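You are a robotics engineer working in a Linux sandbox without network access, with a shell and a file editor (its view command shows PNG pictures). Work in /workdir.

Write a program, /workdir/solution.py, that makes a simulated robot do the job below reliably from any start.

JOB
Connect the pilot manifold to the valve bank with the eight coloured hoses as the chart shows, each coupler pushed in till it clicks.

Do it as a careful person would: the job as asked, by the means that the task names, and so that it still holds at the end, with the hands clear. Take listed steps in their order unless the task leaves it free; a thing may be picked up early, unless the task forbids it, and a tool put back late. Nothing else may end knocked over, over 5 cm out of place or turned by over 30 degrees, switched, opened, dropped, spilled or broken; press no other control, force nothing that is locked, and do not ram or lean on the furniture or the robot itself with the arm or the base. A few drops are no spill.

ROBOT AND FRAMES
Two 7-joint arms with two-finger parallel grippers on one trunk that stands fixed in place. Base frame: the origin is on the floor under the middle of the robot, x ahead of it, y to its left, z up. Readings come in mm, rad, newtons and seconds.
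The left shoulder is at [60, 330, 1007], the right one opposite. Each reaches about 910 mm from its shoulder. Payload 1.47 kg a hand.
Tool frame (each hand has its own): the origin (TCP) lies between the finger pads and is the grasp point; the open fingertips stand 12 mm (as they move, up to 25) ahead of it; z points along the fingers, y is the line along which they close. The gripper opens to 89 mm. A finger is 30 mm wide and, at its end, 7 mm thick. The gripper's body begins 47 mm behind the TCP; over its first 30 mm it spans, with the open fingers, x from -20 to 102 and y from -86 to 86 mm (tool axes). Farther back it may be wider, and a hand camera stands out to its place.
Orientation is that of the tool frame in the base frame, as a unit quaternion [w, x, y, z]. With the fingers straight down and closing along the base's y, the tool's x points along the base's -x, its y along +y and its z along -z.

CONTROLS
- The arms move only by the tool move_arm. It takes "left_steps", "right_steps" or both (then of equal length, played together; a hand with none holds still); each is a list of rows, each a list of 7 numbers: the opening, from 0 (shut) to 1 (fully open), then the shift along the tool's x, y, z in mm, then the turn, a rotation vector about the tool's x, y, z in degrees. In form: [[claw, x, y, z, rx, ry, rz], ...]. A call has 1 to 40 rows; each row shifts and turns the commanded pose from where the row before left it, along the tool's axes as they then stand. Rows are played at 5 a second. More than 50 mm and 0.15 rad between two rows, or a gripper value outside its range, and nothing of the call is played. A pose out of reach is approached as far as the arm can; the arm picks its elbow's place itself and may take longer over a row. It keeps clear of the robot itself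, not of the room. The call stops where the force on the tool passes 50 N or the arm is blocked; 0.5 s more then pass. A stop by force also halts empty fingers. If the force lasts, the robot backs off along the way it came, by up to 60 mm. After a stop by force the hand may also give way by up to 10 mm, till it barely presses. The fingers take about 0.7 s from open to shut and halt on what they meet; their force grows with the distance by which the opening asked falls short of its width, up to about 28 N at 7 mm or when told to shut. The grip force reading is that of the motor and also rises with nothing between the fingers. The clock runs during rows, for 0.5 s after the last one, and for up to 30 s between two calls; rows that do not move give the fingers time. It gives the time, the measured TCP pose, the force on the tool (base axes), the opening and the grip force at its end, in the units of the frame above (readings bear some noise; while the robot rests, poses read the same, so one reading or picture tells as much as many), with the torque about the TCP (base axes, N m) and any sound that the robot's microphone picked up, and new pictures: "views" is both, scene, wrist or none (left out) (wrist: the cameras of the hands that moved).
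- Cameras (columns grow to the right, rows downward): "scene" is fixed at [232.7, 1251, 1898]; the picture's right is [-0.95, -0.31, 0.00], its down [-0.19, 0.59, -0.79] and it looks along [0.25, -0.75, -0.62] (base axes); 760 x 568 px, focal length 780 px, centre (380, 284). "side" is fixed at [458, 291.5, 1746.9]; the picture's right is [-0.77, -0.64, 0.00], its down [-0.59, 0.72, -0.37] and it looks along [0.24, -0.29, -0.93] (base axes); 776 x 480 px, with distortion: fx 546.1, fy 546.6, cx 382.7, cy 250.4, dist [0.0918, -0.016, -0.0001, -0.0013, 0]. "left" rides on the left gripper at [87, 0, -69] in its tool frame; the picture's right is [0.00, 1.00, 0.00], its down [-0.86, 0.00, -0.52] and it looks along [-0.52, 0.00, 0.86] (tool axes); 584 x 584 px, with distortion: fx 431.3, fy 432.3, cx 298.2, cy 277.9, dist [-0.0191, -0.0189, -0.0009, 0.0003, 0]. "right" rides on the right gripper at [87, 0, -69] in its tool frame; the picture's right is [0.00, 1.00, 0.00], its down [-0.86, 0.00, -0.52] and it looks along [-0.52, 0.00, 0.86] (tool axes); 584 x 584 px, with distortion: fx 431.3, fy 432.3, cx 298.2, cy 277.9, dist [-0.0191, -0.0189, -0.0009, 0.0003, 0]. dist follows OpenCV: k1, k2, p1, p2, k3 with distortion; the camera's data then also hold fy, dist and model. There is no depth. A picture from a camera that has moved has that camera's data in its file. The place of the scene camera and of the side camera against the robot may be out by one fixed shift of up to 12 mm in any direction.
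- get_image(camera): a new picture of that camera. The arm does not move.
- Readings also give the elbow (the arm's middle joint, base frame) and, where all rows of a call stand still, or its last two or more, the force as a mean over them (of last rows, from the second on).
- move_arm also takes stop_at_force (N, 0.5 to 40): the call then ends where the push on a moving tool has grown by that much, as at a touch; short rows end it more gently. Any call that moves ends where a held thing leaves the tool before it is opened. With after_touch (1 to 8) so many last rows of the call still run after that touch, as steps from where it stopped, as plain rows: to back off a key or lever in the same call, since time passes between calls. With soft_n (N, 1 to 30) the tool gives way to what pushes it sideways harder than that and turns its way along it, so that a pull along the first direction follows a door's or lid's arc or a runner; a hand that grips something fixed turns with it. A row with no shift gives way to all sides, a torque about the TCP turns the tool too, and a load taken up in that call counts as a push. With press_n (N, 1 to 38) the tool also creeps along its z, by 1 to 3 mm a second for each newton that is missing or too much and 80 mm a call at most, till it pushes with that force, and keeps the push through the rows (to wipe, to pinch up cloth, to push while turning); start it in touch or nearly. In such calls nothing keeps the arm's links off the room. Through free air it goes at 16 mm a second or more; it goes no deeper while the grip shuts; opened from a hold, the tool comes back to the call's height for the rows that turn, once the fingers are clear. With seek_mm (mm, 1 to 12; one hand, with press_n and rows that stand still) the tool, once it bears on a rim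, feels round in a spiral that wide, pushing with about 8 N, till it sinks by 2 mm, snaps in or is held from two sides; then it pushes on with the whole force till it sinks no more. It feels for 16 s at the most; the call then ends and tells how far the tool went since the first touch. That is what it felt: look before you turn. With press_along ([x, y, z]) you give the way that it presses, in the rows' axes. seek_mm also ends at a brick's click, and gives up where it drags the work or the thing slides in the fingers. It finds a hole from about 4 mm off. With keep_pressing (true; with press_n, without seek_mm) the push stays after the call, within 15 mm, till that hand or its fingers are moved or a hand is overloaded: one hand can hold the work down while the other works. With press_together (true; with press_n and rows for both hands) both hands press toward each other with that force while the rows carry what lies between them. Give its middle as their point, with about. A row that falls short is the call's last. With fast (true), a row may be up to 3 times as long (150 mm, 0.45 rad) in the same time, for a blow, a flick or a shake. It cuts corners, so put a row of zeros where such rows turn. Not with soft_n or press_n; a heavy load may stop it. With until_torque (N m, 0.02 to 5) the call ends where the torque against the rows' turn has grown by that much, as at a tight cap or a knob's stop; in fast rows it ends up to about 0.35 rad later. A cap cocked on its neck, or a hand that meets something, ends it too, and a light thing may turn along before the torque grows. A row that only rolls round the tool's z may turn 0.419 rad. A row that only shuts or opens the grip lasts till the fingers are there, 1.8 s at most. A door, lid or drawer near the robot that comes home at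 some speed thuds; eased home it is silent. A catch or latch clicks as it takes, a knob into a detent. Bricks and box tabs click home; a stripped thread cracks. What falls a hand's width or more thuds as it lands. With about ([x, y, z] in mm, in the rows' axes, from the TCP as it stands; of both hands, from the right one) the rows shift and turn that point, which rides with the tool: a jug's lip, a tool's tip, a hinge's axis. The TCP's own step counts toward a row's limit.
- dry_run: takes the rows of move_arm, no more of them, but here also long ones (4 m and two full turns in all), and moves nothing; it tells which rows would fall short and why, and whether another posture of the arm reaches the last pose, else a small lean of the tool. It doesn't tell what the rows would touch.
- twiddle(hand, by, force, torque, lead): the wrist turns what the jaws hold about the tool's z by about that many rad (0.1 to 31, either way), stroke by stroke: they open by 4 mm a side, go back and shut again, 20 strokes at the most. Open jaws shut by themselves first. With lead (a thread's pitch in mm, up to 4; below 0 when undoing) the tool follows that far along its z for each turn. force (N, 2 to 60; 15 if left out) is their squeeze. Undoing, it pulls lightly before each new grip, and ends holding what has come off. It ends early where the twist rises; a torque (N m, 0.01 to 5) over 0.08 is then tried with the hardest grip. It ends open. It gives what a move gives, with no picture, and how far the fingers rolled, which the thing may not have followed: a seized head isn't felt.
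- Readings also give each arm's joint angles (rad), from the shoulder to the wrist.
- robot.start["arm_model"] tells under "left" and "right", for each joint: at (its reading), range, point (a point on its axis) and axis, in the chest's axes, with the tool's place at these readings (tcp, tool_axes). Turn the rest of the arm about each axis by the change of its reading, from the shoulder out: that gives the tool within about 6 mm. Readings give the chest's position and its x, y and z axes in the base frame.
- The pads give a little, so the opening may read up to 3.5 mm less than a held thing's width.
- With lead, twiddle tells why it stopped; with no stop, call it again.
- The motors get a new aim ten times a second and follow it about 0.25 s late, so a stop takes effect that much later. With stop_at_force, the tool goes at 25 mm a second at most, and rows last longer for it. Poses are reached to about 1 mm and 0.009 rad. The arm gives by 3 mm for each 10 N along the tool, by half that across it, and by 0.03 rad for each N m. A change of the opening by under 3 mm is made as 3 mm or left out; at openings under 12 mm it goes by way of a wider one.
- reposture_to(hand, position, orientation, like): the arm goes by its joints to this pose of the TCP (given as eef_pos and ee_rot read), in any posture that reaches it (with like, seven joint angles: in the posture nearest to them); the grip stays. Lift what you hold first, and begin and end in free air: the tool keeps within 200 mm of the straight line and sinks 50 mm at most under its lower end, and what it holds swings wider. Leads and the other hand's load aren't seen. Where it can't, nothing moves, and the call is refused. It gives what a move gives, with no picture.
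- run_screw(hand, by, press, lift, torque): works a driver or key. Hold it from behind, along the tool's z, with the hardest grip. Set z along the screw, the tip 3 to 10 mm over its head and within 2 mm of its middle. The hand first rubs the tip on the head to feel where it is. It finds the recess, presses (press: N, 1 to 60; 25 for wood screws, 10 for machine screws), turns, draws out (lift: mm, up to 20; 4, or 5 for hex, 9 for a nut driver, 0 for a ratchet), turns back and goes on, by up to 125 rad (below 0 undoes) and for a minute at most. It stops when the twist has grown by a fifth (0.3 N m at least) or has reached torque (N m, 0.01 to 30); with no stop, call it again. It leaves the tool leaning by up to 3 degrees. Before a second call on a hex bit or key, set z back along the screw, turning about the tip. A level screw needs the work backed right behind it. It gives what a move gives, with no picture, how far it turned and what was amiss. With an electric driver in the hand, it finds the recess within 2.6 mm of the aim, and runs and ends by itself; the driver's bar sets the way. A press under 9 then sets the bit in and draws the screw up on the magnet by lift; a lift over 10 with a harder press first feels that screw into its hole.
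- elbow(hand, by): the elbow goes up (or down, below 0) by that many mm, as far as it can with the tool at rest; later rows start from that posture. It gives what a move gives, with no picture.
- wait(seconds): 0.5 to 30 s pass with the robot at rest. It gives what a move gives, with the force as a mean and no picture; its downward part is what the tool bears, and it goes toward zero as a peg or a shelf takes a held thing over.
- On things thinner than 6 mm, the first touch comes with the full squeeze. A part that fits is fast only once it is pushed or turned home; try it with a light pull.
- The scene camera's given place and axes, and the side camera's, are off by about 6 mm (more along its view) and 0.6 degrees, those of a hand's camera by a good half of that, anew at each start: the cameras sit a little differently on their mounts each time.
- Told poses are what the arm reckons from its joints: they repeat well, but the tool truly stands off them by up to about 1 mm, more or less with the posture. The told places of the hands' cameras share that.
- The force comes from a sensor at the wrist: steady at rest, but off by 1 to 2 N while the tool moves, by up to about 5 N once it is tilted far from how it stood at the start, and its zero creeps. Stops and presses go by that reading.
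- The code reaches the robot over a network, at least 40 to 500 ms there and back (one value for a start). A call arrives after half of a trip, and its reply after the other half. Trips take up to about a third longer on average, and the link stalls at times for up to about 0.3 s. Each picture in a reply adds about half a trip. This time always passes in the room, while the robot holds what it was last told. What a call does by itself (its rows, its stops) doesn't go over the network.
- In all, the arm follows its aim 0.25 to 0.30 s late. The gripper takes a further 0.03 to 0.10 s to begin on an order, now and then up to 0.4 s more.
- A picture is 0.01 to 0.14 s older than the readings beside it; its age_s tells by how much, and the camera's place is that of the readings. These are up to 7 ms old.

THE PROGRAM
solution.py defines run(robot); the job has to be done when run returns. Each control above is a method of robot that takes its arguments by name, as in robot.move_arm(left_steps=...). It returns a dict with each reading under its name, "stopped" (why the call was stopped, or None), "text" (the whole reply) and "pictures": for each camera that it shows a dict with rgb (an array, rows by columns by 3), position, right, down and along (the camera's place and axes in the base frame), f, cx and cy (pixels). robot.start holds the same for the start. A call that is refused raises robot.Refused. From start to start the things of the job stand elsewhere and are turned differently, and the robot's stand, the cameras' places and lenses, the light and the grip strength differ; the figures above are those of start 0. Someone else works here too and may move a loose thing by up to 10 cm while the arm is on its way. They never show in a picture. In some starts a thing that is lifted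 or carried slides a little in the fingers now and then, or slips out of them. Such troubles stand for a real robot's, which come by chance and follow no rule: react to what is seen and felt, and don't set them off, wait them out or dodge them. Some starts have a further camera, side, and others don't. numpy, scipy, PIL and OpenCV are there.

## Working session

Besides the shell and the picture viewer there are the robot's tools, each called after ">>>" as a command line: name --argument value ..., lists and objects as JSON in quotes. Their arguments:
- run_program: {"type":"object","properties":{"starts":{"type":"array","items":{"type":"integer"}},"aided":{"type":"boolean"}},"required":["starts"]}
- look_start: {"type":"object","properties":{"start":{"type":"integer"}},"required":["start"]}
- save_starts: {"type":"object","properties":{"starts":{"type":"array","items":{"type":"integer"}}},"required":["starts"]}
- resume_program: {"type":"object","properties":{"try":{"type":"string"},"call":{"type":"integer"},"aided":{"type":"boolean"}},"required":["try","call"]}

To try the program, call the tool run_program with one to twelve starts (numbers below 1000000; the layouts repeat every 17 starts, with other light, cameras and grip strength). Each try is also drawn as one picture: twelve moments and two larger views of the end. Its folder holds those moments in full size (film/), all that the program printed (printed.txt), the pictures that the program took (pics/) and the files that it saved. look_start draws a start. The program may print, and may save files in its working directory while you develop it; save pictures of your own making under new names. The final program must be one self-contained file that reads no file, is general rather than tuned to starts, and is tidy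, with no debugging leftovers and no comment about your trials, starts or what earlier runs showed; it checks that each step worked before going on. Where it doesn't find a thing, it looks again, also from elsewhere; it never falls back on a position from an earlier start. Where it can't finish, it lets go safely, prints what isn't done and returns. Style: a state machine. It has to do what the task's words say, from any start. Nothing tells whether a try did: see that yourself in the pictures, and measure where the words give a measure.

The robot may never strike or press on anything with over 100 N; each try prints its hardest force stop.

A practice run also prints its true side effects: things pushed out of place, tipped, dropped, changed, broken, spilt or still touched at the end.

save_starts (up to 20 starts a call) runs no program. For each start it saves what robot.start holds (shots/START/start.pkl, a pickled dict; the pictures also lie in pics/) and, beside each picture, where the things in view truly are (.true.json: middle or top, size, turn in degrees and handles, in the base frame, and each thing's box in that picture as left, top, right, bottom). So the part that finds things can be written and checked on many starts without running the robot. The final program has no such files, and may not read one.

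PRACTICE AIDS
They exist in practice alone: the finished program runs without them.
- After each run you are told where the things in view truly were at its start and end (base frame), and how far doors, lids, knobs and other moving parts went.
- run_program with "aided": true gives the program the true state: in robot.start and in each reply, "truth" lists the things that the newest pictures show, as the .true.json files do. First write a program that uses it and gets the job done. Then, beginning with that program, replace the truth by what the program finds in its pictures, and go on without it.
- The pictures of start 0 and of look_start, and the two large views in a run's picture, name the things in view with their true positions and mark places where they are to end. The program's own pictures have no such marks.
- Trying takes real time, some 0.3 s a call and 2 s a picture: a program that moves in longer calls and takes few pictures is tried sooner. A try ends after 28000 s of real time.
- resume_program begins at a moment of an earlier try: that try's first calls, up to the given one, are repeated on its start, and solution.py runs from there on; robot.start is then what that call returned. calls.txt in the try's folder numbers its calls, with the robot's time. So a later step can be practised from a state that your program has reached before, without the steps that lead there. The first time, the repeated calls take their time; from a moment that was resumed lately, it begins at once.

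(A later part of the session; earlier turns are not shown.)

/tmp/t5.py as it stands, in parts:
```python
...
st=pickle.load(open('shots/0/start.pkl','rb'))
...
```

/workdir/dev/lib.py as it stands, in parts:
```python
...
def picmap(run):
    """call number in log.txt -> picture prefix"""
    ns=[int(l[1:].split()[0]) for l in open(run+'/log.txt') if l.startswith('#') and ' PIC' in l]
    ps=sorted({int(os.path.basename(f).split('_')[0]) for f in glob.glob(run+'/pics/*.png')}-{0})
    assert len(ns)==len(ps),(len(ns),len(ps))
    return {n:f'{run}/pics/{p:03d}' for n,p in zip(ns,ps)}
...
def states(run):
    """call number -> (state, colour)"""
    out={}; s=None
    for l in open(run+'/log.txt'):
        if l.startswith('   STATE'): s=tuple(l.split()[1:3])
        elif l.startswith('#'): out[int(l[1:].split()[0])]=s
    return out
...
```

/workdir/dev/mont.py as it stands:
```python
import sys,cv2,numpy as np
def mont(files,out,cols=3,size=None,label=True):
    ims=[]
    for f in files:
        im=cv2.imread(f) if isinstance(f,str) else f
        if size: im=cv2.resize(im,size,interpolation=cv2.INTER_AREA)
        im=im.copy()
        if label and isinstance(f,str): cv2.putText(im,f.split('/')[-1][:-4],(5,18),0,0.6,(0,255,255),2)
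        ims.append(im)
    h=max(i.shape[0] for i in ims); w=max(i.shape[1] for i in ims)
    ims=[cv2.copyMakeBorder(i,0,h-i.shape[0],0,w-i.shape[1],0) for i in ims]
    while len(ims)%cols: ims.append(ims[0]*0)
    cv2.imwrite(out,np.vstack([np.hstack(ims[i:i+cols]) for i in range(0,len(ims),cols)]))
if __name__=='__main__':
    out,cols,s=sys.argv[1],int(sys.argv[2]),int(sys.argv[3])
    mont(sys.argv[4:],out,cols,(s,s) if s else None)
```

```bash
cd /workdir && cat dev/s/30_plan.py dev/s/40_job.py
```

```text
# ---------------------------------------------------------------------------------- planning

# Balls (x, y, z, radius in the tool frame) that fill the hand above its fingers, and its camera.
HAND_BALLS = np.array([(0, 35, -40, 25), (0, -35, -40, 25), (0, 0, -75, 50), (-5, 0, -115, 52),
                       (0, 0, -170, 48), (55, 0, -85, 18), (87, 0, -75, 22)], float)


def grip_pose(coupler, ahead, depth):
    """Where the tool holds a coupler by its sleeve, with its axis that far past the TCP."""
    axes = holding(coupler.axis, ahead)
    return Pose(coupler.middle + coupler.axis * 6.5 - axes[:, 2] * depth, axes)


def pad_corners(pose, gap, side):
    corners = box_corners((-15, side * gap / 2, -20), (15, side * (gap / 2 + 8), FINGERTIP))
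    return pose.at + corners @ pose.axes.T


class Planner:
    """Chooses how to take hold of a hose that lies on the table."""

    def __init__(self, models, block, table_map, with_hoses):
        self.models, self.block, self.map, self.with_hoses = models, block, table_map, with_hoses
        self.chart_distance = ndimage.distance_transform_edt(~table_map.chart)
        self.free_distance = ndimage.distance_transform_edt(~table_map.things)

    def crowding(self, target, grasp):
        """The area of other things that the fingers would land on or sweep up."""
        half = grasp.gap / 2 + 9
        finger = np.mgrid[-16:17, 0:1, FINGERTIP - 20:FINGERTIP + 1].reshape(3, -1).T
        low = grasp.pose.at + finger @ grasp.pose.axes.T
        low = low[low[:, 2] < self.block.table + 9]
        swept = low[:, None] + np.arange(-half, half, 0.7)[:, None] * grasp.pose.axes[:, 1]
        swept = swept.reshape(-1, 3)
        offset = swept - target.middle
        own = ((np.abs(offset @ np.cross(Z, target.axis)) < 12)
               & (np.abs(offset @ target.axis - 6) < 38))
        cells = np.unique(np.ravel_multi_index(self.map.cells(swept[~own]), self.map.things.shape))
        return self.map.things.ravel()[cells].sum()

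    def possible(self, hand, pose):
        """Whether the arm reaches a pose and keeps off the block, its hoses and the chart."""
        balls = pose.at + HAND_BALLS[:, :3] @ pose.axes.T
        clearance = np.minimum(self.block.distance(balls, self.with_hoses),
                               self.chart_distance[self.map.cells(balls)] - 5)
        tips = np.vstack([pad_corners(pose, 50, side) for side in (1, -1)])
        if any(clearance < HAND_BALLS[:, 3]) or self.chart_distance[self.map.cells(tips)].min() < 4:
            return False
        angles = self.models[hand].solve(pose, FROM_ABOVE)
        if angles is None or self.models[hand].solve(shifted(pose, 50 * Z), angles) is None:
            return False
        elbow, wrist = self.models[hand].forward(angles)[1][[3, 5]]
        arm = np.vstack([np.linspace(elbow, wrist, 5), np.linspace(wrist, balls[4], 3)])
        return self.block.distance(arm, self.with_hoses).min() > 50

    def square_grasps(self, coupler):
        hand = 'left' if coupler.middle[1] > 0 else 'right'
        for gap in (36, 27):
            grasp = Grasp(hand, grip_pose(coupler, -Z, 19.5), gap, True)
            yield self.crowding(coupler, grasp) + (36 - gap) / 2, grasp

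    def slanted_grasps(self, target):
        """Grasps that reach farther: the fingers slant and may stand askew to the hose."""
        hand = 'left' if target.middle[1] > 0 else 'right'
        for yaw in range(-100, 101, 10):
            skew = np.degrees(np.arccos(min(1, abs(heading(yaw) @ target.axis))))
            for raised in (12, 25, 35, 45, 55) if skew < 62 else ():
                axes = facing(yaw, raised)
                corner = (target.middle - LYING * Z
                          - heading(yaw) * np.interp(raised, (12, 45), (12, 0)))
                pose = Pose(corner - axes @ (-15, 0, FINGERTIP), axes)
                grasp = Grasp(hand, pose, np.interp(skew, (0, 60), (30, 66)), False)
                yield self.crowding(target, grasp) / 3 + skew + raised / 3, grasp

    def choose(self, options, limit, previous):
        def cost(option):
            if previous is None:
                return option[0] - abs(option[1].pose.at[1]) / 20
            return (option[0] + np.linalg.norm(option[1].pose.at - previous.pose.at) / 2
                    + angle_between(option[1].pose, previous.pose))

        for badness, grasp in sorted(options, key=cost):
            if badness < limit and self.possible(grasp.hand, grasp.pose):
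                note('grasp', grasp.hand, grasp.pose.at, grasp.pose.axes[:, 2], grasp.gap, grasp.square, badness)  # DEV
                return grasp
        return None

    def plan(self, colour, tolerance, previous=None):
        """A square grasp of a coupler if there is room for one, else a grasp to drag by."""
        couplers = self.map.couplers(colour)
        grasp = self.choose([option for coupler in couplers
                             for option in self.square_grasps(coupler)], tolerance, previous)
        grasp = grasp or self.choose([option for coupler in couplers for option
                                      in self.slanted_grasps(coupler)], 200, previous)
        return grasp or self.choose([option for stretch in self.map.stretches(colour) for option
                                     in self.slanted_grasps(stretch)], 200, previous)

    def parking(self, grasp):
        """A free place past the end of the block, to drag a hose's end to."""
        spots = [vec(x, SIDE[grasp.hand] * y, grasp.pose.at[2])
                 for y in (470, 510, 430) for x in (700, 660, 620)]
        for spot in sorted(spots, key=lambda at: -min(self.free_distance[self.map.cells(at)], 70)):
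            if self.possible(grasp.hand, Pose(spot, grasp.pose.axes)):
                return Pose(spot, grasp.pose.axes)
        return Pose(spots[0], facing(0, 25))


# ----------------------------------------------------------------------------------- the job

LOOKOUTS = ((620, 300, 390), (560, 200, 380), (700, 380, 340))    # x, y to the side, height
CATCH_YAW = 50
HANG_DROP = (22, -57, -475)    # from the holding TCP to the middle of the hanging coupler


def pitch_in_hand(held):
    """By how much a coupler, given in the tool frame, is tipped from where it should sit."""
    return np.degrees(np.arctan2(-held.axis[2], held.axis[0])) - LEAN


class Job:
    """The state machine: each state does one step, checks it and returns the next state."""

    def __init__(self, robot):
        self.arms = Arms(robot)
        self.block = None
        self.mounts = {hand: np.zeros(6) for hand in HANDS}
        self.grey = {hand: 1 for hand in HANDS}
        self.plugged, self.tries = [], Counter()
        self.colour = self.grasp = self.parking = self.holder = None
        self.held, self.mouths = {}, {}
        self.at_port, self.latched, self.askew = set(), set(), set()

    def run(self):
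        state = self.survey
        while state:
            note('STATE', state.__name__, self.colour)  # DEV
            try:
                state = state()
            except Trouble as trouble:
                note('TROUBLE', trouble)  # DEV
                print(f'{state.__name__}: {trouble}')
                state = self.after_trouble(state)

    def after_trouble(self, state):
        self.arms.carrying.clear()
        if state == self.finish:
            return self.report
        if not self.another_try('recover', 12):
            return self.finish
        return self.recover if self.colour else self.survey

    def another_try(self, step, limit):
        self.tries[self.colour, step] += 1
        return self.tries[self.colour, step] <= limit

    # Places and pictures

    def spot(self, hand, x, y, height):
        """A point at a height over the table, with y counted toward the hand's own side."""
        return vec(x, SIDE[hand] * y, height + (self.block.table if self.block else BENCH_HEIGHT))

    def picture(self, hand, reply):
        return Picture(reply['pictures'][hand], self.mounts[hand], self.grey[hand])

    def look_from(self, poses):
        """Moves hands along their ways and returns their cameras' pictures."""
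        reply = self.arms.move(poses, still=1, views='wrist')
        return {hand: self.picture(hand, reply) for hand in poses}

    def look_down(self, x, y, height):
        poses = {hand: Pose(self.spot(hand, x, y, height), facing(0, 31)) for hand in HANDS}
        for hand in HANDS:
            self.arms.opening[hand] = 1.0
            if self.arms.is_level(hand) or angle_between(self.arms.pose(hand), poses[hand]) > 70:
                self.arms.swing(hand, poses[hand], FROM_ABOVE)
        return self.look_from({hand: [poses[hand]] for hand in HANDS})

    def planner(self, pictures):
        table_map = TableMap(list(pictures.values()), self.block, self.plugged)
        return Planner(self.arms.model, self.block, table_map, bool(self.plugged))

    def port(self, hand):
        return self.block.place(PORTS[CHART[self.colour][HANDS.index(hand)]])

    def from_side(self, hand):
        """Whether a hand has to come to its port from the end of the block."""
        taken = [port for colour in self.plugged for port in CHART[colour]]
        return CHART[self.colour][HANDS.index(hand)] == 'DRIVE B' and 'DRIVE A' in taken

    def port_heading(self, hand):
        yaw = 78 if self.from_side(hand) else -20 if hand == 'left' else 15
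        return heading(self.block.yaw + yaw)

    def over_port(self, hand, port, height, back=0):
        """The pose that has the held coupler upright, with its tip that high over a port."""
        ahead, held = self.port_heading(hand), self.held[hand]
        axes = holding(Z, ahead) @ turn(Y, -max(pitch_in_hand(held), -3))
        return Pose(port + height * Z - back * ahead - axes @ (held.middle - TIP * held.axis), axes)

    def hanging_pose(self, x, y, height):
        side = SIDE[self.holder]
        return Pose(self.spot(self.holder, x, y, height), holding(-side * Y - 0.4 * Z, X - 0.6 * Z))

    # States

    def survey(self):
        """Finds the block and calibrates the hand cameras on its ports."""
        for lookout in ((650, 120, 330), (580, 120, 380), (720, 130, 300)):
            pictures = self.look_down(*lookout)
            self.block = find_block(pictures['left']) or find_block(pictures['right'])
            if self.block:
                break
        else:
            return self.finish
        for hand, picture in pictures.items():
            image, seen = picture.from_above(np.arange(560, 900, 4), np.arange(-400, 400, 4),
                                             self.block.table)
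            self.grey[hand] = np.median(image[seen], axis=0)
        views = [(hand, picture.data) for hand, picture in pictures.items()]
        for x, y, z, yaw, raised in ((-20, 115, 130, 0, 25), (-22, 190, 90, -60, 10),
                                     (-90, 130, 110, -20, 75), (-42, 110, 60, -15, 75)):
            poses = {hand: Pose(self.block.place((x, SIDE[hand] * y, z)),
                                facing(self.block.yaw + SIDE[hand] * yaw, raised)) for hand in HANDS}
            for hand in HANDS:
                if raised > 60 and not self.arms.is_level(hand):
                    self.arms.swing(hand, poses[hand], LEVEL)
            pictures = self.look_from({hand: [poses[hand]] for hand in HANDS})
            views += [(hand, picture.data) for hand, picture in pictures.items()]
        self.block, self.mounts = calibrate(views, self.block)
        note('calibrated', self.block.middle, self.block.yaw, self.mounts, self.grey)  # DEV
        self.arms.move({hand: [Pose(self.spot(hand, 560, 280, 210), facing(0, 75))] for hand in HANDS})
        return self.next_hose

    def next_hose(self):
        waiting = [colour for colour in CHART
                   if colour not in self.plugged and self.tries[colour, 'find'] < 9]
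        if not waiting:
            return self.finish
        self.colour = waiting[0]
        return self.find

    def find(self):
        """Looks down on the table for a way to take the hose."""
        if not self.another_try('find', 9):
            return self.next_hose
        planner = self.planner(self.look_down(*LOOKOUTS[self.tries['unseen'] % len(LOOKOUTS)]))
        self.grasp = planner.plan(self.colour, self.tolerance())
        if self.grasp is None:
            self.tries['unseen'] += 1
            return self.find
        self.tries['unseen'] = 0
        self.parking = planner.parking(self.grasp)
        return self.approach

    def tolerance(self):
        """How crowded a square grasp may be; the more tries have failed, the more."""
        return 25 + 40 * max(0, self.tries[self.colour, 'find'] - 2)

    def beside_block(self, hand, pose):
        """A pose on the way to a grasp and back that is clear of the plugged hoses."""
        x, y, _ = pose.at
        return Pose(self.spot(hand, min(x, 660), max(SIDE[hand] * y, 380), 190), pose.axes)

    def approach(self):
        """Hovers over the grasp and looks again from there, in case the hose has moved."""
        hand = self.holder = self.grasp.hand
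        way = [self.beside_block(hand, self.grasp.pose)]
        for _ in range(3):
            self.arms.opening[hand] = self.grasp.gap / FULL_GAP
            pictures = self.look_from({hand: way + [shifted(self.grasp.pose, 50 * Z)]})
            previous = self.grasp
            self.grasp = self.planner(pictures).plan(self.colour, self.tolerance() + 25, previous)
            if self.grasp is None or self.grasp.hand != hand:
                break
            if (np.linalg.norm(self.grasp.pose.at - previous.pose.at) < 20
                    and angle_between(self.grasp.pose, previous.pose) < 25):
                return self.take
            way = [self.beside_block(hand, grasp.pose) for grasp in (previous, self.grasp)]
        return self.back_off

    def back_off(self):
        """Opens the hand that is down at the table and takes it away."""
        hand = self.holder
        self.arms.grip(hand, 40)
        pose = self.arms.pose(hand)
        self.arms.go(hand, shifted(pose, 45 * Z), self.beside_block(hand, pose))
        return self.find

    def take(self):
        """Feels for the table with the fingertips and shuts them."""
        hand, pose, gap, square = self.grasp
        self.arms.opening[hand] = gap / FULL_GAP
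        self.arms.go(hand, shifted(pose, 30 * Z), shifted(pose, 6 * Z), speed=100)
        self.arms.go(hand, shifted(pose, -8 * Z), stop_at_force=4)
        if gap > 40:    # the fingers reach farther as they shut
            self.arms.go(hand, shifted(self.arms.pose(hand), -pose.axes[2, 2] * (gap - 40) / 6 * Z))
        self.arms.grip(hand, 0)
        note('took', self.arms.pose(hand).at - pose.at, self.arms.gap(hand))  # DEV
        if square and self.arms.holds_sleeve(hand):
            return self.lift
        return self.drag if self.arms.holds_something(hand) else self.back_off

    def drag(self):
        """Pulls the end of the hose to a free place and lets go of it there."""
        hand = self.holder
        pose = self.arms.pose(hand)
        parking = Pose(vec(*self.parking.at[:2], pose.at[2] + 3), pose.axes)
        self.arms.go(hand, shifted(pose, 30 * Z), shifted(parking, 30 * Z), parking, speed=130)
        return self.back_off

    def lifting_way(self):
        """From the table past the end of the block and up, the far end of the hose trailing."""
        hand, side = self.holder, SIDE[self.holder]
        return [Pose(self.spot(hand, 660, 510, 120), holding(-side * Y, -Z)),
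                Pose(self.spot(hand, 640, 490, 340), holding(-side * Y, 0.6 * X - Z)),
                self.hanging_pose(620, 470, 480)]

    def lift(self):
        """Draws the hose out from among the others till only its far end is on the table."""
        hand = self.holder
        self.arms.carrying.add(hand)
        self.arms.go(hand, shifted(self.arms.pose(hand), 25 * Z), *self.lifting_way(), speed=150)
        return self.hang

    def hang(self):
        """Lifts the far end off the table so slowly that it hangs still, before the other hand."""
        hand, catcher = self.holder, OTHER[self.holder]
        waiting = Pose(self.spot(catcher, 540, 150, 190), facing(SIDE[hand] * 35, 90 - LEAN))
        self.arms.opening[catcher] = 1.0
        if not self.arms.is_level(catcher):
            self.arms.swing(catcher, waiting, LEVEL)
        self.arms.go(catcher, waiting, self.catch_pose(self.hanging_coupler(), 90))
        self.arms.go(hand, self.hanging_pose(620, 470, 492), speed=20)
        self.arms.go(hand, self.hanging_pose(620, 470, 515 + 10 * self.tries[self.colour, 'catch']),
                     speed=3)
        self.arms.glide(hand, self.hanging_pose(585, 330, 590), 4.4)
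        watch(self)  # DEV
        return self.catch

    def hanging_coupler(self):
        """Where the free coupler should hang."""
        return Coupler(self.hanging_pose(585, 330, 590).at
                       + HANG_DROP * vec(1, SIDE[self.holder], 1), Z)

    def catch_pose(self, coupler, back=0):
        ahead = heading(SIDE[self.holder] * CATCH_YAW)
        return shifted(grip_pose(coupler, ahead, 17), -back * ahead)

    def catch(self):
        """Finds the hanging coupler in two views and grips it with the free hand."""
        hand = OTHER[self.holder]
        expected = self.hanging_coupler()
        aside = 22 * np.cross(Z, heading(SIDE[self.holder] * CATCH_YAW))
        evidences = [Evidence(self.look_from({hand: [pose]})[hand], self.colour) for pose in (
            shifted(self.catch_pose(expected, 70), aside - 15 * Z),
            shifted(self.catch_pose(expected, 30), -aside + 5 * Z))]
        coupler, quality = fit_coupler(
            evidences, lambda v: Coupler(expected.middle + v[:3], unit(vec(v[3], v[4], 57.3))),
            [(x, y, 0, 0, 0) for x in range(-30, 31, 5) for y in range(-30, 31, 5)], (3,) * 5)
        note('hanging', coupler, quality)  # DEV
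        if quality > 0.2:
            self.arms.go(hand, self.catch_pose(coupler, 25), self.catch_pose(coupler), speed=80)
            self.arms.grip(hand, 0)
        if self.arms.holds_sleeve(hand):
            self.arms.carrying.add(hand)
            return self.bring
        if not self.another_try('catch', 2):
            self.tries[self.colour, 'catch'] = 0
            self.askew.update(HANDS)
        raise Trouble('the free coupler does not hang still before the hand')

    def gauge_pose(self, hand):
        return Pose(self.spot(hand, 540, 65, 160), facing(-SIDE[hand] * CATCH_YAW, 90 - LEAN))

    def bring(self):
        """Brings both couplers upright in front of the block, with the hose arching over them."""
        hand, catcher, side = self.holder, OTHER[self.holder], SIDE[self.holder]
        high = Pose(self.spot(hand, 570, 140, 430), holding(-side * Y + 0.3 * Z, X - 0.6 * Z))
        self.arms.move({hand: [high], catcher: [self.gauge_pose(catcher)]}, speed=150)
        self.arms.swing(hand, Pose(self.spot(hand, 555, 150, 160), facing(-side * 35, 90 - LEAN)),
                        LEVEL)
        return self.gauge

    def gauge(self):
        """Measures how each coupler sits in its hand, with the cameras of both hands."""
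        pictures = self.look_from({hand: [self.gauge_pose(hand)] for hand in HANDS})
        for hand in HANDS:
            pose, evidences = self.arms.pose(hand), []
            for picture in pictures.values():
                evidences.append(Evidence(picture, self.colour))
                for side in (1, -1):
                    if side * (picture.position - pose.at) @ pose.axes[:, 1] > -20:
                        evidences[-1].hide(pad_corners(pose, self.arms.gap(hand), side))
            coupler, quality = fit_coupler(
                evidences,
                lambda v: Coupler(pose.at + pose.axes @ (v[0], 0, v[1]),
                                  pose.axes @ turn(Y, LEAN + v[2]) @ X),
                [(x, z, 0) for x in range(-18, 7, 4) for z in range(5, 30, 3)], (2, 2, 4))
            held = self.held[hand] = Coupler((coupler.middle - pose.at) @ pose.axes,
                                             coupler.axis @ pose.axes)
            note('held', hand, held.middle, pitch_in_hand(held), quality, 'world', coupler.middle)  # DEV
            if not (quality > 0.05 and -7 < pitch_in_hand(held) < 12
                    and -18 < held.middle[0] < -1 and 6 < held.middle[2] < 30):
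                self.askew.add(hand)
        if self.askew:
            raise Trouble('a coupler sits askew in the fingers')
        return self.line_up

    def line_up(self):
        """Takes both couplers over their ports and corrects the aim by what the cameras see."""
        ways = {}
        for hand in HANDS:
            near = self.over_port(hand, self.port(hand), 32, 90)
            front = Pose(vec(min(near.at[0], 580), *near.at[1:]), near.axes)
            if self.from_side(hand):
                self.arms.swing(hand, front, SIDEWAYS)
            ways[hand] = [front, near, self.over_port(hand, self.port(hand), 32)]
        pictures = self.look_from(ways)
        for hand in HANDS:
            mouths = port_mouths(pictures[hand], self.port(hand), (20, 20))
            self.mouths[hand] = next((mouth for mouth in mouths
                                      if np.linalg.norm(mouth - self.port(hand)) < 5),
                                     self.port(hand))
            note('port', hand, len(mouths), self.mouths[hand] - self.port(hand))  # DEV
        self.arms.move({hand: [self.over_port(hand, self.mouths[hand], 4)] for hand in HANDS},
                       speed=60,
                       views='wrist',  # DEV
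                       )
        return self.enter

    def listen(self, hand):
        """Notes whether the coupler that a hand has just pushed has clicked."""
        if 'snap' in self.arms.sounds():
            self.latched.add(hand)

    def enter(self):
        """Sets both couplers into their ports; one that bears on the rim feels for the hole."""
        self.arms.sounds()
        for hand in HANDS:
            home = self.over_port(hand, self.mouths[hand], 1.5 - NIPPLE)
            self.at_port.add(hand)
            for spiral in (4, 7):
                self.arms.go(hand, home, stop_at_force=5)
                note('entered', hand, self.arms.pose(hand).at - home.at)  # DEV
                if self.arms.pose(hand).at[2] > home.at[2] + 5:
                    self.arms.play({hand: []}, still=2, press_n=10, seek_mm=spiral,
                                   press_along=(-Z @ home.axes).tolist())
                    note('sought', hand, self.arms.pose(hand).at - home.at)  # DEV
                self.listen(hand)
                if self.arms.pose(hand).at[2] < home.at[2] + 5:
                    break
                self.arms.go(hand, shifted(home, 16 * Z), speed=60)
            else:
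                self.at_port.remove(hand)
                self.askew.add(hand)
                raise Trouble(f'the coupler in the {hand} hand does not go into its port')
        return self.shift_grips

    def shoulder_pose(self, hand):
        """The pose that has the fingers round the ferrule, just over the sleeve's shoulder."""
        axes = holding(Z, self.port_heading(hand))
        return Pose(self.port(hand) + 36 * Z - axes @ (-15, 0, 13), axes)

    def take_ferrule(self, hand):
        self.arms.grip(hand, 26)
        self.arms.go(hand, self.shoulder_pose(hand), speed=100)
        self.arms.grip(hand, 0)
        if not 3 < self.arms.gap(hand) < 11:
            raise Trouble(f'the coupler does not stand in its port before the {hand} hand')

    def shift_grips(self):
        """Moves each grip up to the ferrule, where the fingers can bear on the sleeve."""
        for hand in HANDS:
            if hand not in self.latched:
                self.take_ferrule(hand)
        return self.latch

    def latch(self):
        """Pushes each coupler down till it clicks."""
        for hand in HANDS:
            for again in (False, True):
                if hand in self.latched:
                    break
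                if again:
                    self.take_ferrule(hand)
                self.arms.go(hand, shifted(self.shoulder_pose(hand), -50 * Z), stop_at_force=40)
                self.listen(hand)
            if hand not in self.latched:
                raise Trouble(f'the coupler in the {hand} hand has not clicked')
        self.plugged.append(self.colour)
        self.at_port, self.latched = set(), set()
        return self.withdraw

    def withdraw(self):
        """Opens both hands and draws them back the way they came."""
        self.arms.carrying.clear()
        self.arms.opening = {hand: 26 / FULL_GAP for hand in HANDS}
        self.arms.play({hand: [] for hand in HANDS}, still=2)
        self.arms.move({hand: [shifted(self.shoulder_pose(hand), 2 * Z)] for hand in HANDS})
        self.arms.move({hand: self.way_back(hand) for hand in HANDS}, speed=150,
                       views='scene',  # DEV
                       )
        return self.next_hose

    def way_back(self, hand):
        """Out along the fingers, and then to the hand's own side, clear of the block."""
        pose = self.arms.pose(hand)
        back = 100 if pose.at[0] > 570 else 30
        return [shifted(pose, -back * pose.axes[:, 2]), Pose(self.spot(hand, 560, 340, 210), pose.axes)]

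    def pull_out(self, hand):
        """Takes the coupler at a hand's port by its sleeve and draws it out, if it is there."""
        self.at_port.remove(hand)
        if not self.arms.holds_sleeve(hand):
            self.arms.grip(hand, 30)
            standing = Coupler(self.port(hand) + (TIP - NIPPLE + 1) * Z, Z)
            self.arms.go(hand, self.shoulder_pose(hand), speed=100)
            self.arms.go(hand, grip_pose(standing, self.port_heading(hand), 15), stop_at_force=8)
            self.arms.grip(hand, 0)
        self.arms.go(hand, shifted(self.arms.pose(hand), 50 * Z), stop_at_force=40)

    def recover(self):
        """Goes on with the best grip that is left, or else starts the hose afresh."""
        for hand in sorted(self.at_port):
            self.pull_out(hand)
        self.latched.clear()
        grips = {hand: (self.arms.holds_sleeve(hand) and hand not in self.askew,
                        self.arms.holds_something(hand)) for hand in HANDS}
        self.holder = max(HANDS, key=grips.get)
        good, holding_on = grips[self.holder]
        if self.colour in self.plugged:
            good = holding_on = False
        for hand in (OTHER[self.holder], self.holder):
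            if hand != self.holder or not holding_on:
                self.arms.grip(hand, 34)
            if self.arms.pose(hand).at[2] < self.block.table + 300:
                self.arms.go(hand, *self.way_back(hand), speed=150)
        self.askew.clear()
        if not holding_on:
            return self.next_hose
        self.arms.swing(self.holder, self.lifting_way()[-1], FROM_ABOVE)
        if good:
            self.arms.carrying.add(self.holder)
        return self.hang if good else self.put_down

    def put_down(self):
        """Lays the hose on the table beside the block."""
        way = self.lifting_way()[::-1]
        self.arms.go(self.holder, *way, Pose(self.spot(self.holder, 700, 470, 36), way[-1].axes),
                     speed=150)
        return self.back_off

    def finish(self):
        """Takes the hands away from the block."""
        self.look_down(*LOOKOUTS[0])
        return self.report

    def report(self):
        for colour, (first, second) in CHART.items():
            if colour not in self.plugged:
                print(f'Not done: the {colour} hose from port {first} to {second}.')
        return None


def run(robot):
    robot = spy(robot)  # DEV
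    Job(robot).run()
```

```bash
cd /workdir && cat dev/tail.py dev/lib.py dev/brief.sh dev/seg.sh dev/poses.py dev/show.py dev/maps.py
```

```text
import time as _t, pickle as _p, json as _j
np.set_printoptions(precision=1, suppress=True, linewidth=200)
_T0 = _t.time(); _S = dict(n=0, colour=None)
def note(*a):
    if a[0] == 'STATE': _S['colour'] = a[2]
    if a[0] == 'calibrated': _p.dump((np.r_[a[1], a[2]], a[3], a[4]), open('cal.pkl', 'wb'))
    with open('log.txt', 'a') as f: print('  ', *[round(float(x), 2) if isinstance(x, (float, np.floating)) else (f'{x.middle} {np.round(x.axis * 57.3, 1)}' if isinstance(x, Coupler) else x) for x in a], file=f)
class spy:
    def __init__(s, robot): s.robot = robot; s.start = robot.start; s.Refused = robot.Refused
    def __getattr__(s, name):
        def call(**kw):
            r = getattr(s.robot, name)(**kw); _S['n'] += 1
            hands = [h for h in HANDS if h + '_steps' in kw or kw.get('hand') == h]
            stop = r.get('stopped'); stop = 'TOUCH' if stop and 'as much as was asked' in stop else stop
            line = f"#{_S['n']} {name[:4]} t={r.get('time', '')}" + (f' STOP {stop}' if stop else '') + (f" HEARD {r['heard']}" if r.get('heard') else '')
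            for h in hands: line += f" | {h[0]} {np.array(r[h + '_eef_pos'])} F{np.array(r[h + '_force'])} g{r[h + '_finger_gap']}"
            T = r.get('truth') or []; T = T if isinstance(T, list) else T.get('things', [])
            if r.get('pictures'):
                line += ' PIC ' + ' '.join(f"{t['centre']}y{t.get('yaw')}t{t.get('tilt')}" for t in T if t['name'] == f"{_S['colour']} coupler")
            with open('log.txt', 'a') as f: print(line, file=f)
            with open('replies.jsonl', 'a') as f: print(_j.dumps(dict(n=_S['n'], name=name, colour=_S['colour'], **{k: v for k, v in r.items() if k not in ('pictures', 'text')}), default=str), file=f)
            return r
        return call
def watch(job):
    for i in range(3): job.arms.call('get_image', camera=OTHER[job.holder])
import sys,glob,json,pickle,time; sys.path.insert(0,'/workdir/dev')
NOTES=[]
def note(*a): NOTES.append(a)
for f in sorted(glob.glob('/workdir/dev/s/*.py')): exec(compile(open(f).read(),f,'exec'))
np.set_printoptions(precision=2,suppress=True,linewidth=200)
from mont import mont
def survey(n): return f'/workdir/runs/{"011" if n<9 else "012"}_start{n}'
def pics(n,h): return [f[:-4] for f in sorted(glob.glob(survey(n)+f'/pics/*_{h}.png'))]
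def data(f):
    d=json.load(open(f+'.json')); d['rgb']=cv2.imread(f+'.png')[...,::-1].copy(); return d

import re,os
def picmap(run):
    """call number in log.txt -> picture prefix"""
    ns=[int(l[1:].split()[0]) for l in open(run+'/log.txt') if l.startswith('#') and ' PIC' in l]
    ps=sorted({int(os.path.basename(f).split('_')[0]) for f in glob.glob(run+'/pics/*.png')}-{0})
    assert len(ns)==len(ps),(len(ns),len(ps))
    return {n:f'{run}/pics/{p:03d}' for n,p in zip(ns,ps)}
def replies(run): return {r['n']:r for r in map(json.loads,open(run+'/replies.jsonl'))}
def states(run):
    """call number -> (state, colour)"""
    out={}; s=None
    for l in open(run+'/log.txt'):
        if l.startswith('   STATE'): s=tuple(l.split()[1:3])
        elif l.startswith('#'): out[int(l[1:].split()[0])]=s
    return out
def posof(r,h):
    w,x,y,z=r[h+'_ee_rot']; return Pose(vec(*r[h+'_eef_pos']),Rotation.from_quat([x,y,z,w]).as_matrix())
def truth(r,c): return [t for t in (r.get('truth') or []) if t['name']==c+' coupler']
#!/bin/bash
# brief log: no repo lines, no plain moves
grep -v -E '^#[0-9]+ repo' "$1/log.txt" | grep -E 'PIC|HEARD|^  |STOP [^T]' | sed -E 's/ F\[[^]]*\]//g; s/  +/ /g; s/\.0([],])/\1/g' | cut -c1-${2:-190}
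#!/bin/bash
# log lines between two call numbers
awk -v a=$2 -v b=$3 '/^#/{n=substr($1,2)+0} n>=a && n<=b' $1/log.txt | sed -E 's/  +/ /g; s/\.0([],])/\1/g; s/; the commanded pose.*one//; s/STOP stopped in/STOP/' | cut -c1-${4:-200}
import sys; sys.path.insert(0,'/workdir/dev')
from lib import *
st=pickle.load(open('/workdir/shots/0/start.pkl','rb'))
M={h:ArmModel(st,h) for h in HANDS}
run=sys.argv[1]; a,b=map(int,sys.argv[2:4])
for l in open(run+'/replies.jsonl'):
    r=json.loads(l)
    if 'time' not in r or not a<=r['n']<=b: continue
    for h in sys.argv[4:] or HANDS:
        p=np.array(r[h+'_eef_pos']); w,x,y,z=r[h+'_ee_rot']; R=Rotation.from_quat([x,y,z,w]).as_matrix()
        q=np.array(r[h+'_joint angles']); t,pts,ax=M[h].forward(q)
        print(r['n'],h[0],p,'lean %.1f yaw %.1f roll %.1f'%(-np.degrees(np.arcsin(R[2,2])),np.degrees(np.arctan2(R[1,2],R[0,2])),np.degrees(np.arcsin(R[2,1]))),'F',r[h+'_force'],'T',r[h+'_wrist_torque'],'g',r[h+'_finger_gap'],'wrist',pts[5].round(),'elb',np.round(r[h+'_elbow']),(r['stopped'] or '')[:30],r.get('heard') or '')
import sys; sys.path.insert(0,'/workdir/dev')
from lib import *
# show.py cols size run:n[:cam] ...
fs=[]
for a in sys.argv[3:]:
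    run,n,*cam=a.split(':'); run='/workdir/runs/'+run.replace('s','_start'); pm=picmap(run)
    for f in sorted(glob.glob(pm[int(n)]+'_'+(cam[0] if cam else '*')+'.png')):
        im=cv2.imread(f); s=int(sys.argv[2]); im=cv2.resize(im,(s,s),interpolation=cv2.INTER_AREA); cv2.putText(im,a+' '+f.split('_')[-1][:-4],(5,18),0,0.55,(0,255,255),2); fs.append(im)
mont(fs,'/tmp/m.png',int(sys.argv[1]))
import sys; sys.path.insert(0,'/workdir/dev')
from lib import *
# maps.py cols scale run[:n,n..] : overhead maps at the lookouts
ims=[]
for a in sys.argv[3:]:
    run,*ns=a.split(':'); run='/workdir/runs/'+run.replace('s','_start'); pm=picmap(run); st=states(run)
    b,mounts,grey=pickle.load(open(run+'/cal.pkl','rb')); block=Block(*b)
    allv=[n for n in pm if st[n][0] in('find','finish')]
    if ns: use=[n for n in allv if str(n) in ns[0].split(',') or st[n][1] in ns[0].split(',')]
    else: use=[n for i,n in enumerate(allv) if i==0 or st[n][1]!=st[allv[i-1]][1]]
    for n in use:
        P=[Picture(data(pm[n]+'_'+h),mounts[h],grey[h]) for h in HANDS]
        xs,ys=np.arange(470.,1000),np.arange(-660.,660)
        (l,sl),(r,sr)=[p.from_above(xs,ys,block.table+5) for p in P]
        im=np.where((ys>0)[None,:,None],l*sl[...,None],r*sr[...,None])
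        im=np.clip(im[::-1,::-1,::-1]*80,0,255).astype(np.uint8); k=float(sys.argv[2]); im=cv2.resize(im,None,fx=k,fy=k,interpolation=cv2.INTER_AREA)
        cv2.putText(im,f'{a.split(":")[0]} #{n} {st[n][1]}',(5,16),0,0.55,(0,255,255),2); ims.append(im)
mont(ims,'/tmp/m.png',int(sys.argv[1]))
```

```bash
cd /workdir && ls runs | tail -30 && python3 dev/maps.py 2 0.6 016s0:red 016s1:red 016s3:red 016s5:red 016s8:red 016s12:red; ls runs/016_start0 runs/016_start0/film
```

```text
010_start17
010_start34
011_start0
011_start1
011_start2
011_start3
011_start4
011_start5
011_start6
011_start7
011_start8
012_start10
012_start11
012_start12
012_start13
012_start14
012_start15
012_start16
012_start9
013_start8
014_start8
015_start0
015_start3
015_start8
016_start0
016_start1
016_start12
016_start3
016_start5
016_start8
runs/016_start0:
cal.pkl
calls.txt
film
film.png
log.txt
pics
printed.txt
replies.jsonl
solution.py

runs/016_start0/film:
00_0s.png
01_46s.png
02_107s.png
03_156s.png
04_235s.png
05_365s.png
06_546s.png
07_684s.png
08_851s.png
09_1004s.png
10_1184s.png
11_1451s.png
```

View /tmp/m.png

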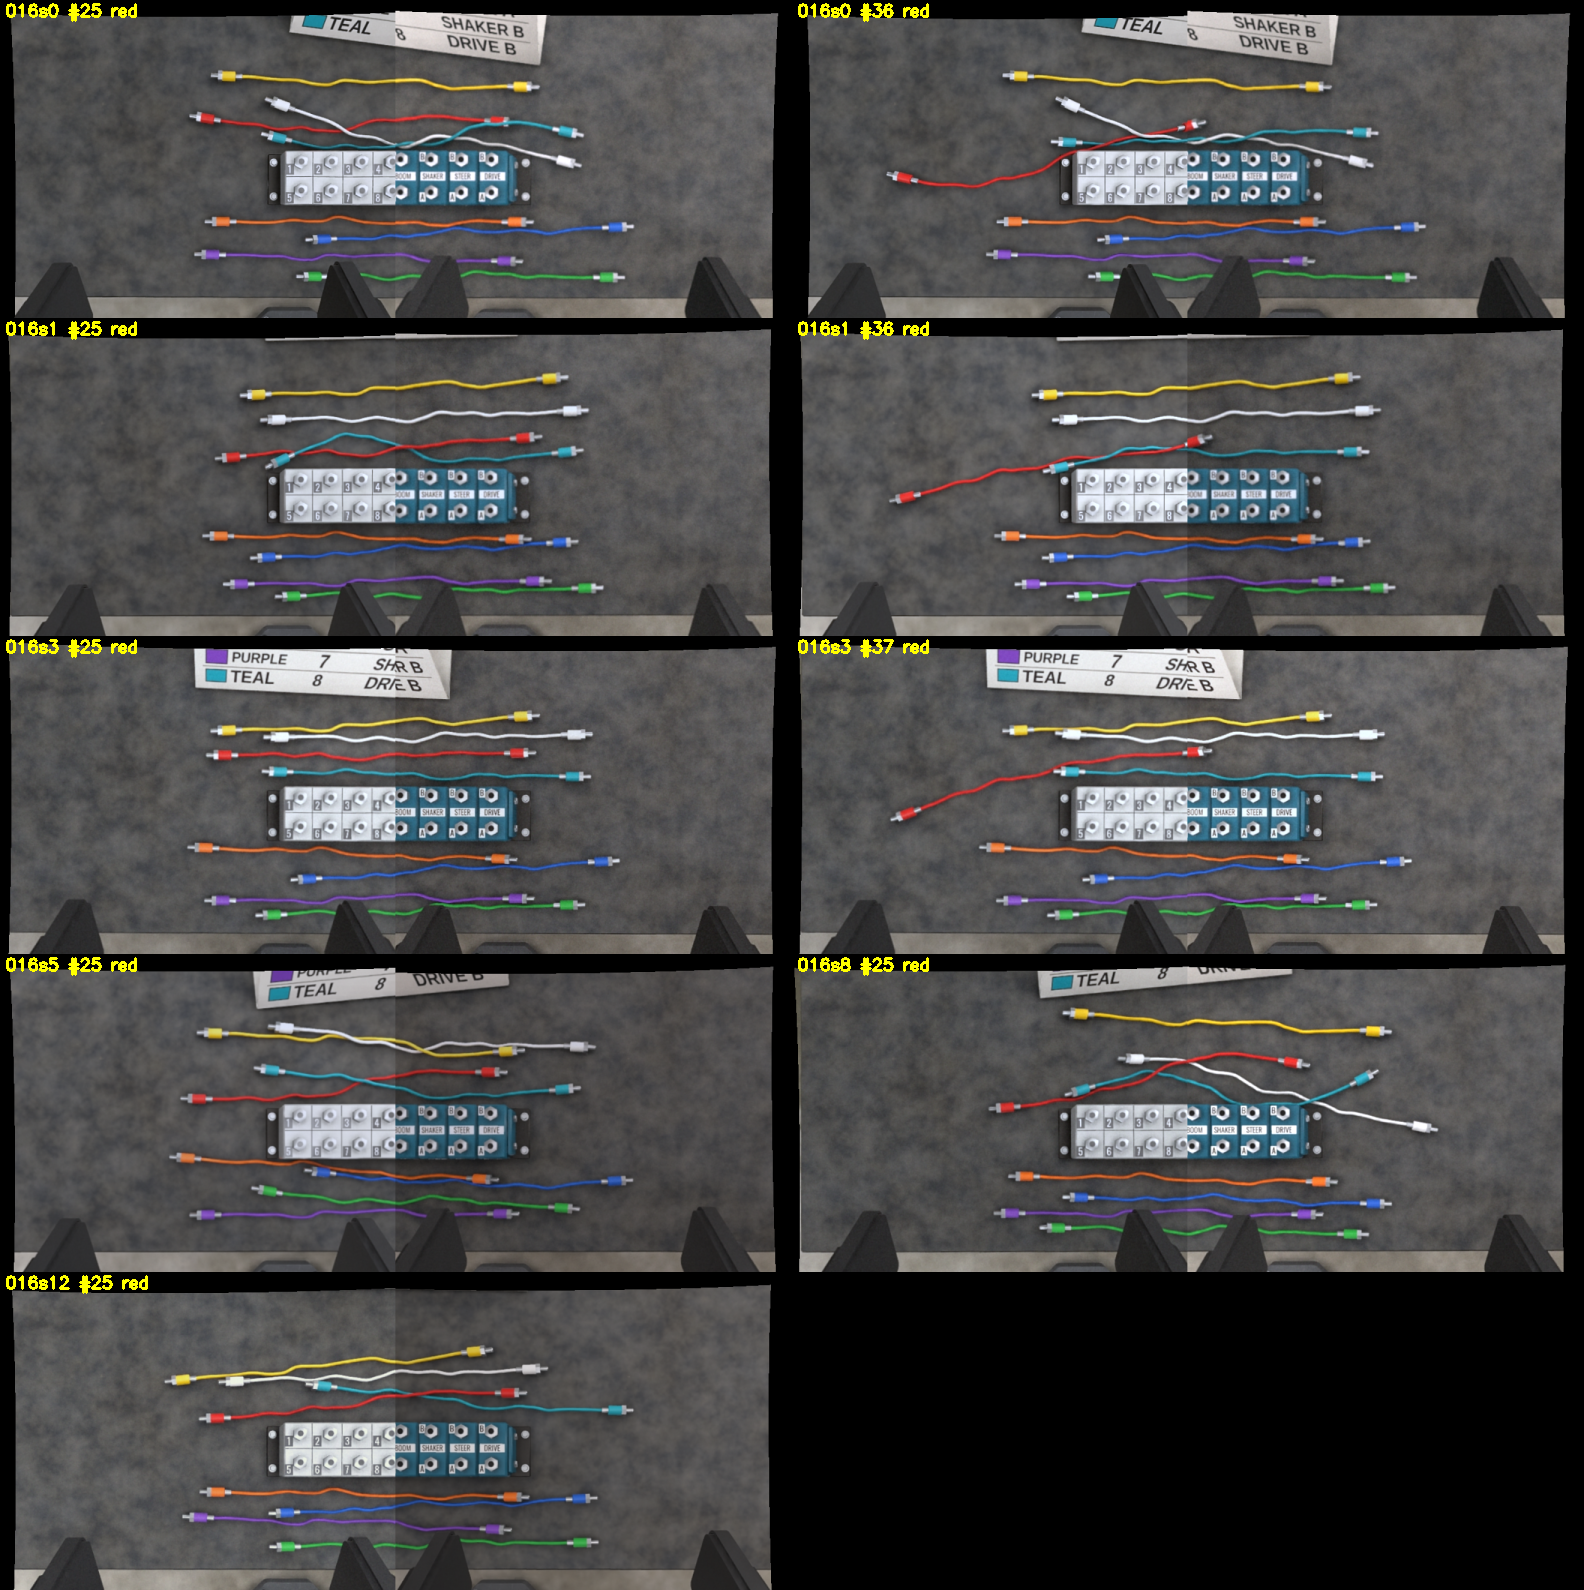

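```bash
cd /workdir && cat > /tmp/l.py <<'E'
import sys; sys.path.insert(0,'/workdir/dev')
from lib import *
for s in (0,1,3,5,8,12):
    run=f'/workdir/runs/016_start{s}'; pm=picmap(run); st=states(run)
    print(s,[(n,st[n][1]) for n in pm if st[n][0]=='gauge'])
E
python3 /tmp/l.py; cat /tmp/t5.py
```

```text
0 [(60, 'red'), (116, 'yellow'), (162, 'green'), (208, 'purple'), (266, 'blue'), (323, 'teal'), (348, 'teal'), (458, 'teal'), (507, 'orange'), (553, 'white')]
1 [(60, 'red'), (116, 'yellow'), (163, 'green'), (210, 'purple'), (267, 'blue'), (313, 'teal'), (363, 'orange'), (423, 'white'), (451, 'white')]
3 [(61, 'red'), (117, 'yellow'), (163, 'green'), (209, 'purple'), (256, 'blue'), (313, 'teal'), (373, 'orange'), (428, 'white'), (457, 'white'), (494, 'white'), (531, 'white'), (569, 'white')]
5 [(49, 'red'), (104, 'yellow'), (133, 'yellow'), (179, 'green'), (226, 'purple'), (291, 'blue'), (367, 'teal'), (417, 'orange'), (667, 'white')]
8 [(49, 'red'), (104, 'yellow'), (150, 'green'), (196, 'purple'), (242, 'blue'), (299, 'teal'), (359, 'orange'), (405, 'white')]
12 [(49, 'red'), (108, 'yellow'), (155, 'green'), (201, 'purple'), (247, 'blue'), (320, 'teal'), (421, 'teal'), (470, 'orange')]
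import sys; sys.path.insert(0,'/workdir/dev')
from lib import *
st=pickle.load(open('shots/0/start.pkl','rb'))
class R: start=st
j=Job(R); j.block=Block(702,0,789,0); M=j.arms.model
for A in HANDS:
    j.holder=A; B=OTHER[A]; s=SIDE[A]
    for name,h,p,seed in [('look',A,Pose(j.spot(A,*l),facing(0,31)),FROM_ABOVE) for l in LOOKOUTS]+[
      ('lift1',A,Pose(j.spot(A,680,510,120),holding(-s*Y,-Z)),FROM_ABOVE),('lift2',A,Pose(j.spot(A,640,490,340),holding(-s*Y,.6*X-Z)),FROM_ABOVE),('liftoff',A,j.hanging_pose(620,470,480),FROM_ABOVE),('hang',A,j.hanging_pose(585,330,590),FROM_ABOVE),
      ('wait',B,Pose(j.spot(B,540,150,190),facing(s*35,78)),LEVEL),('pre',B,j.catch_pose(j.hanging_coupler(),90),LEVEL),('catch',B,j.catch_pose(j.hanging_coupler(),-25),LEVEL),('gauge',A,j.gauge_pose(A),LEVEL),('high',A,Pose(j.spot(A,570,140,430),holding(-s*Y+.3*Z,X-.6*Z)),FROM_ABOVE),
      ('teal','right',Pose(vec(720,-190,815),facing(70,78)),LEVEL),('teal0','right',Pose(vec(580,-266,860),facing(70,78)),LEVEL),('out',A,Pose(j.spot(A,560,280,210),facing(0,78)),LEVEL)]:
        print(A,name,p.at,M[h].solve(p,seed))
```

```bash
cd /workdir && python3 dev/show.py 4 400 016s0:553 016s1:423 016s3:428 016s8:405 016s5:667 016s8:359
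```

```text
(no output)
```

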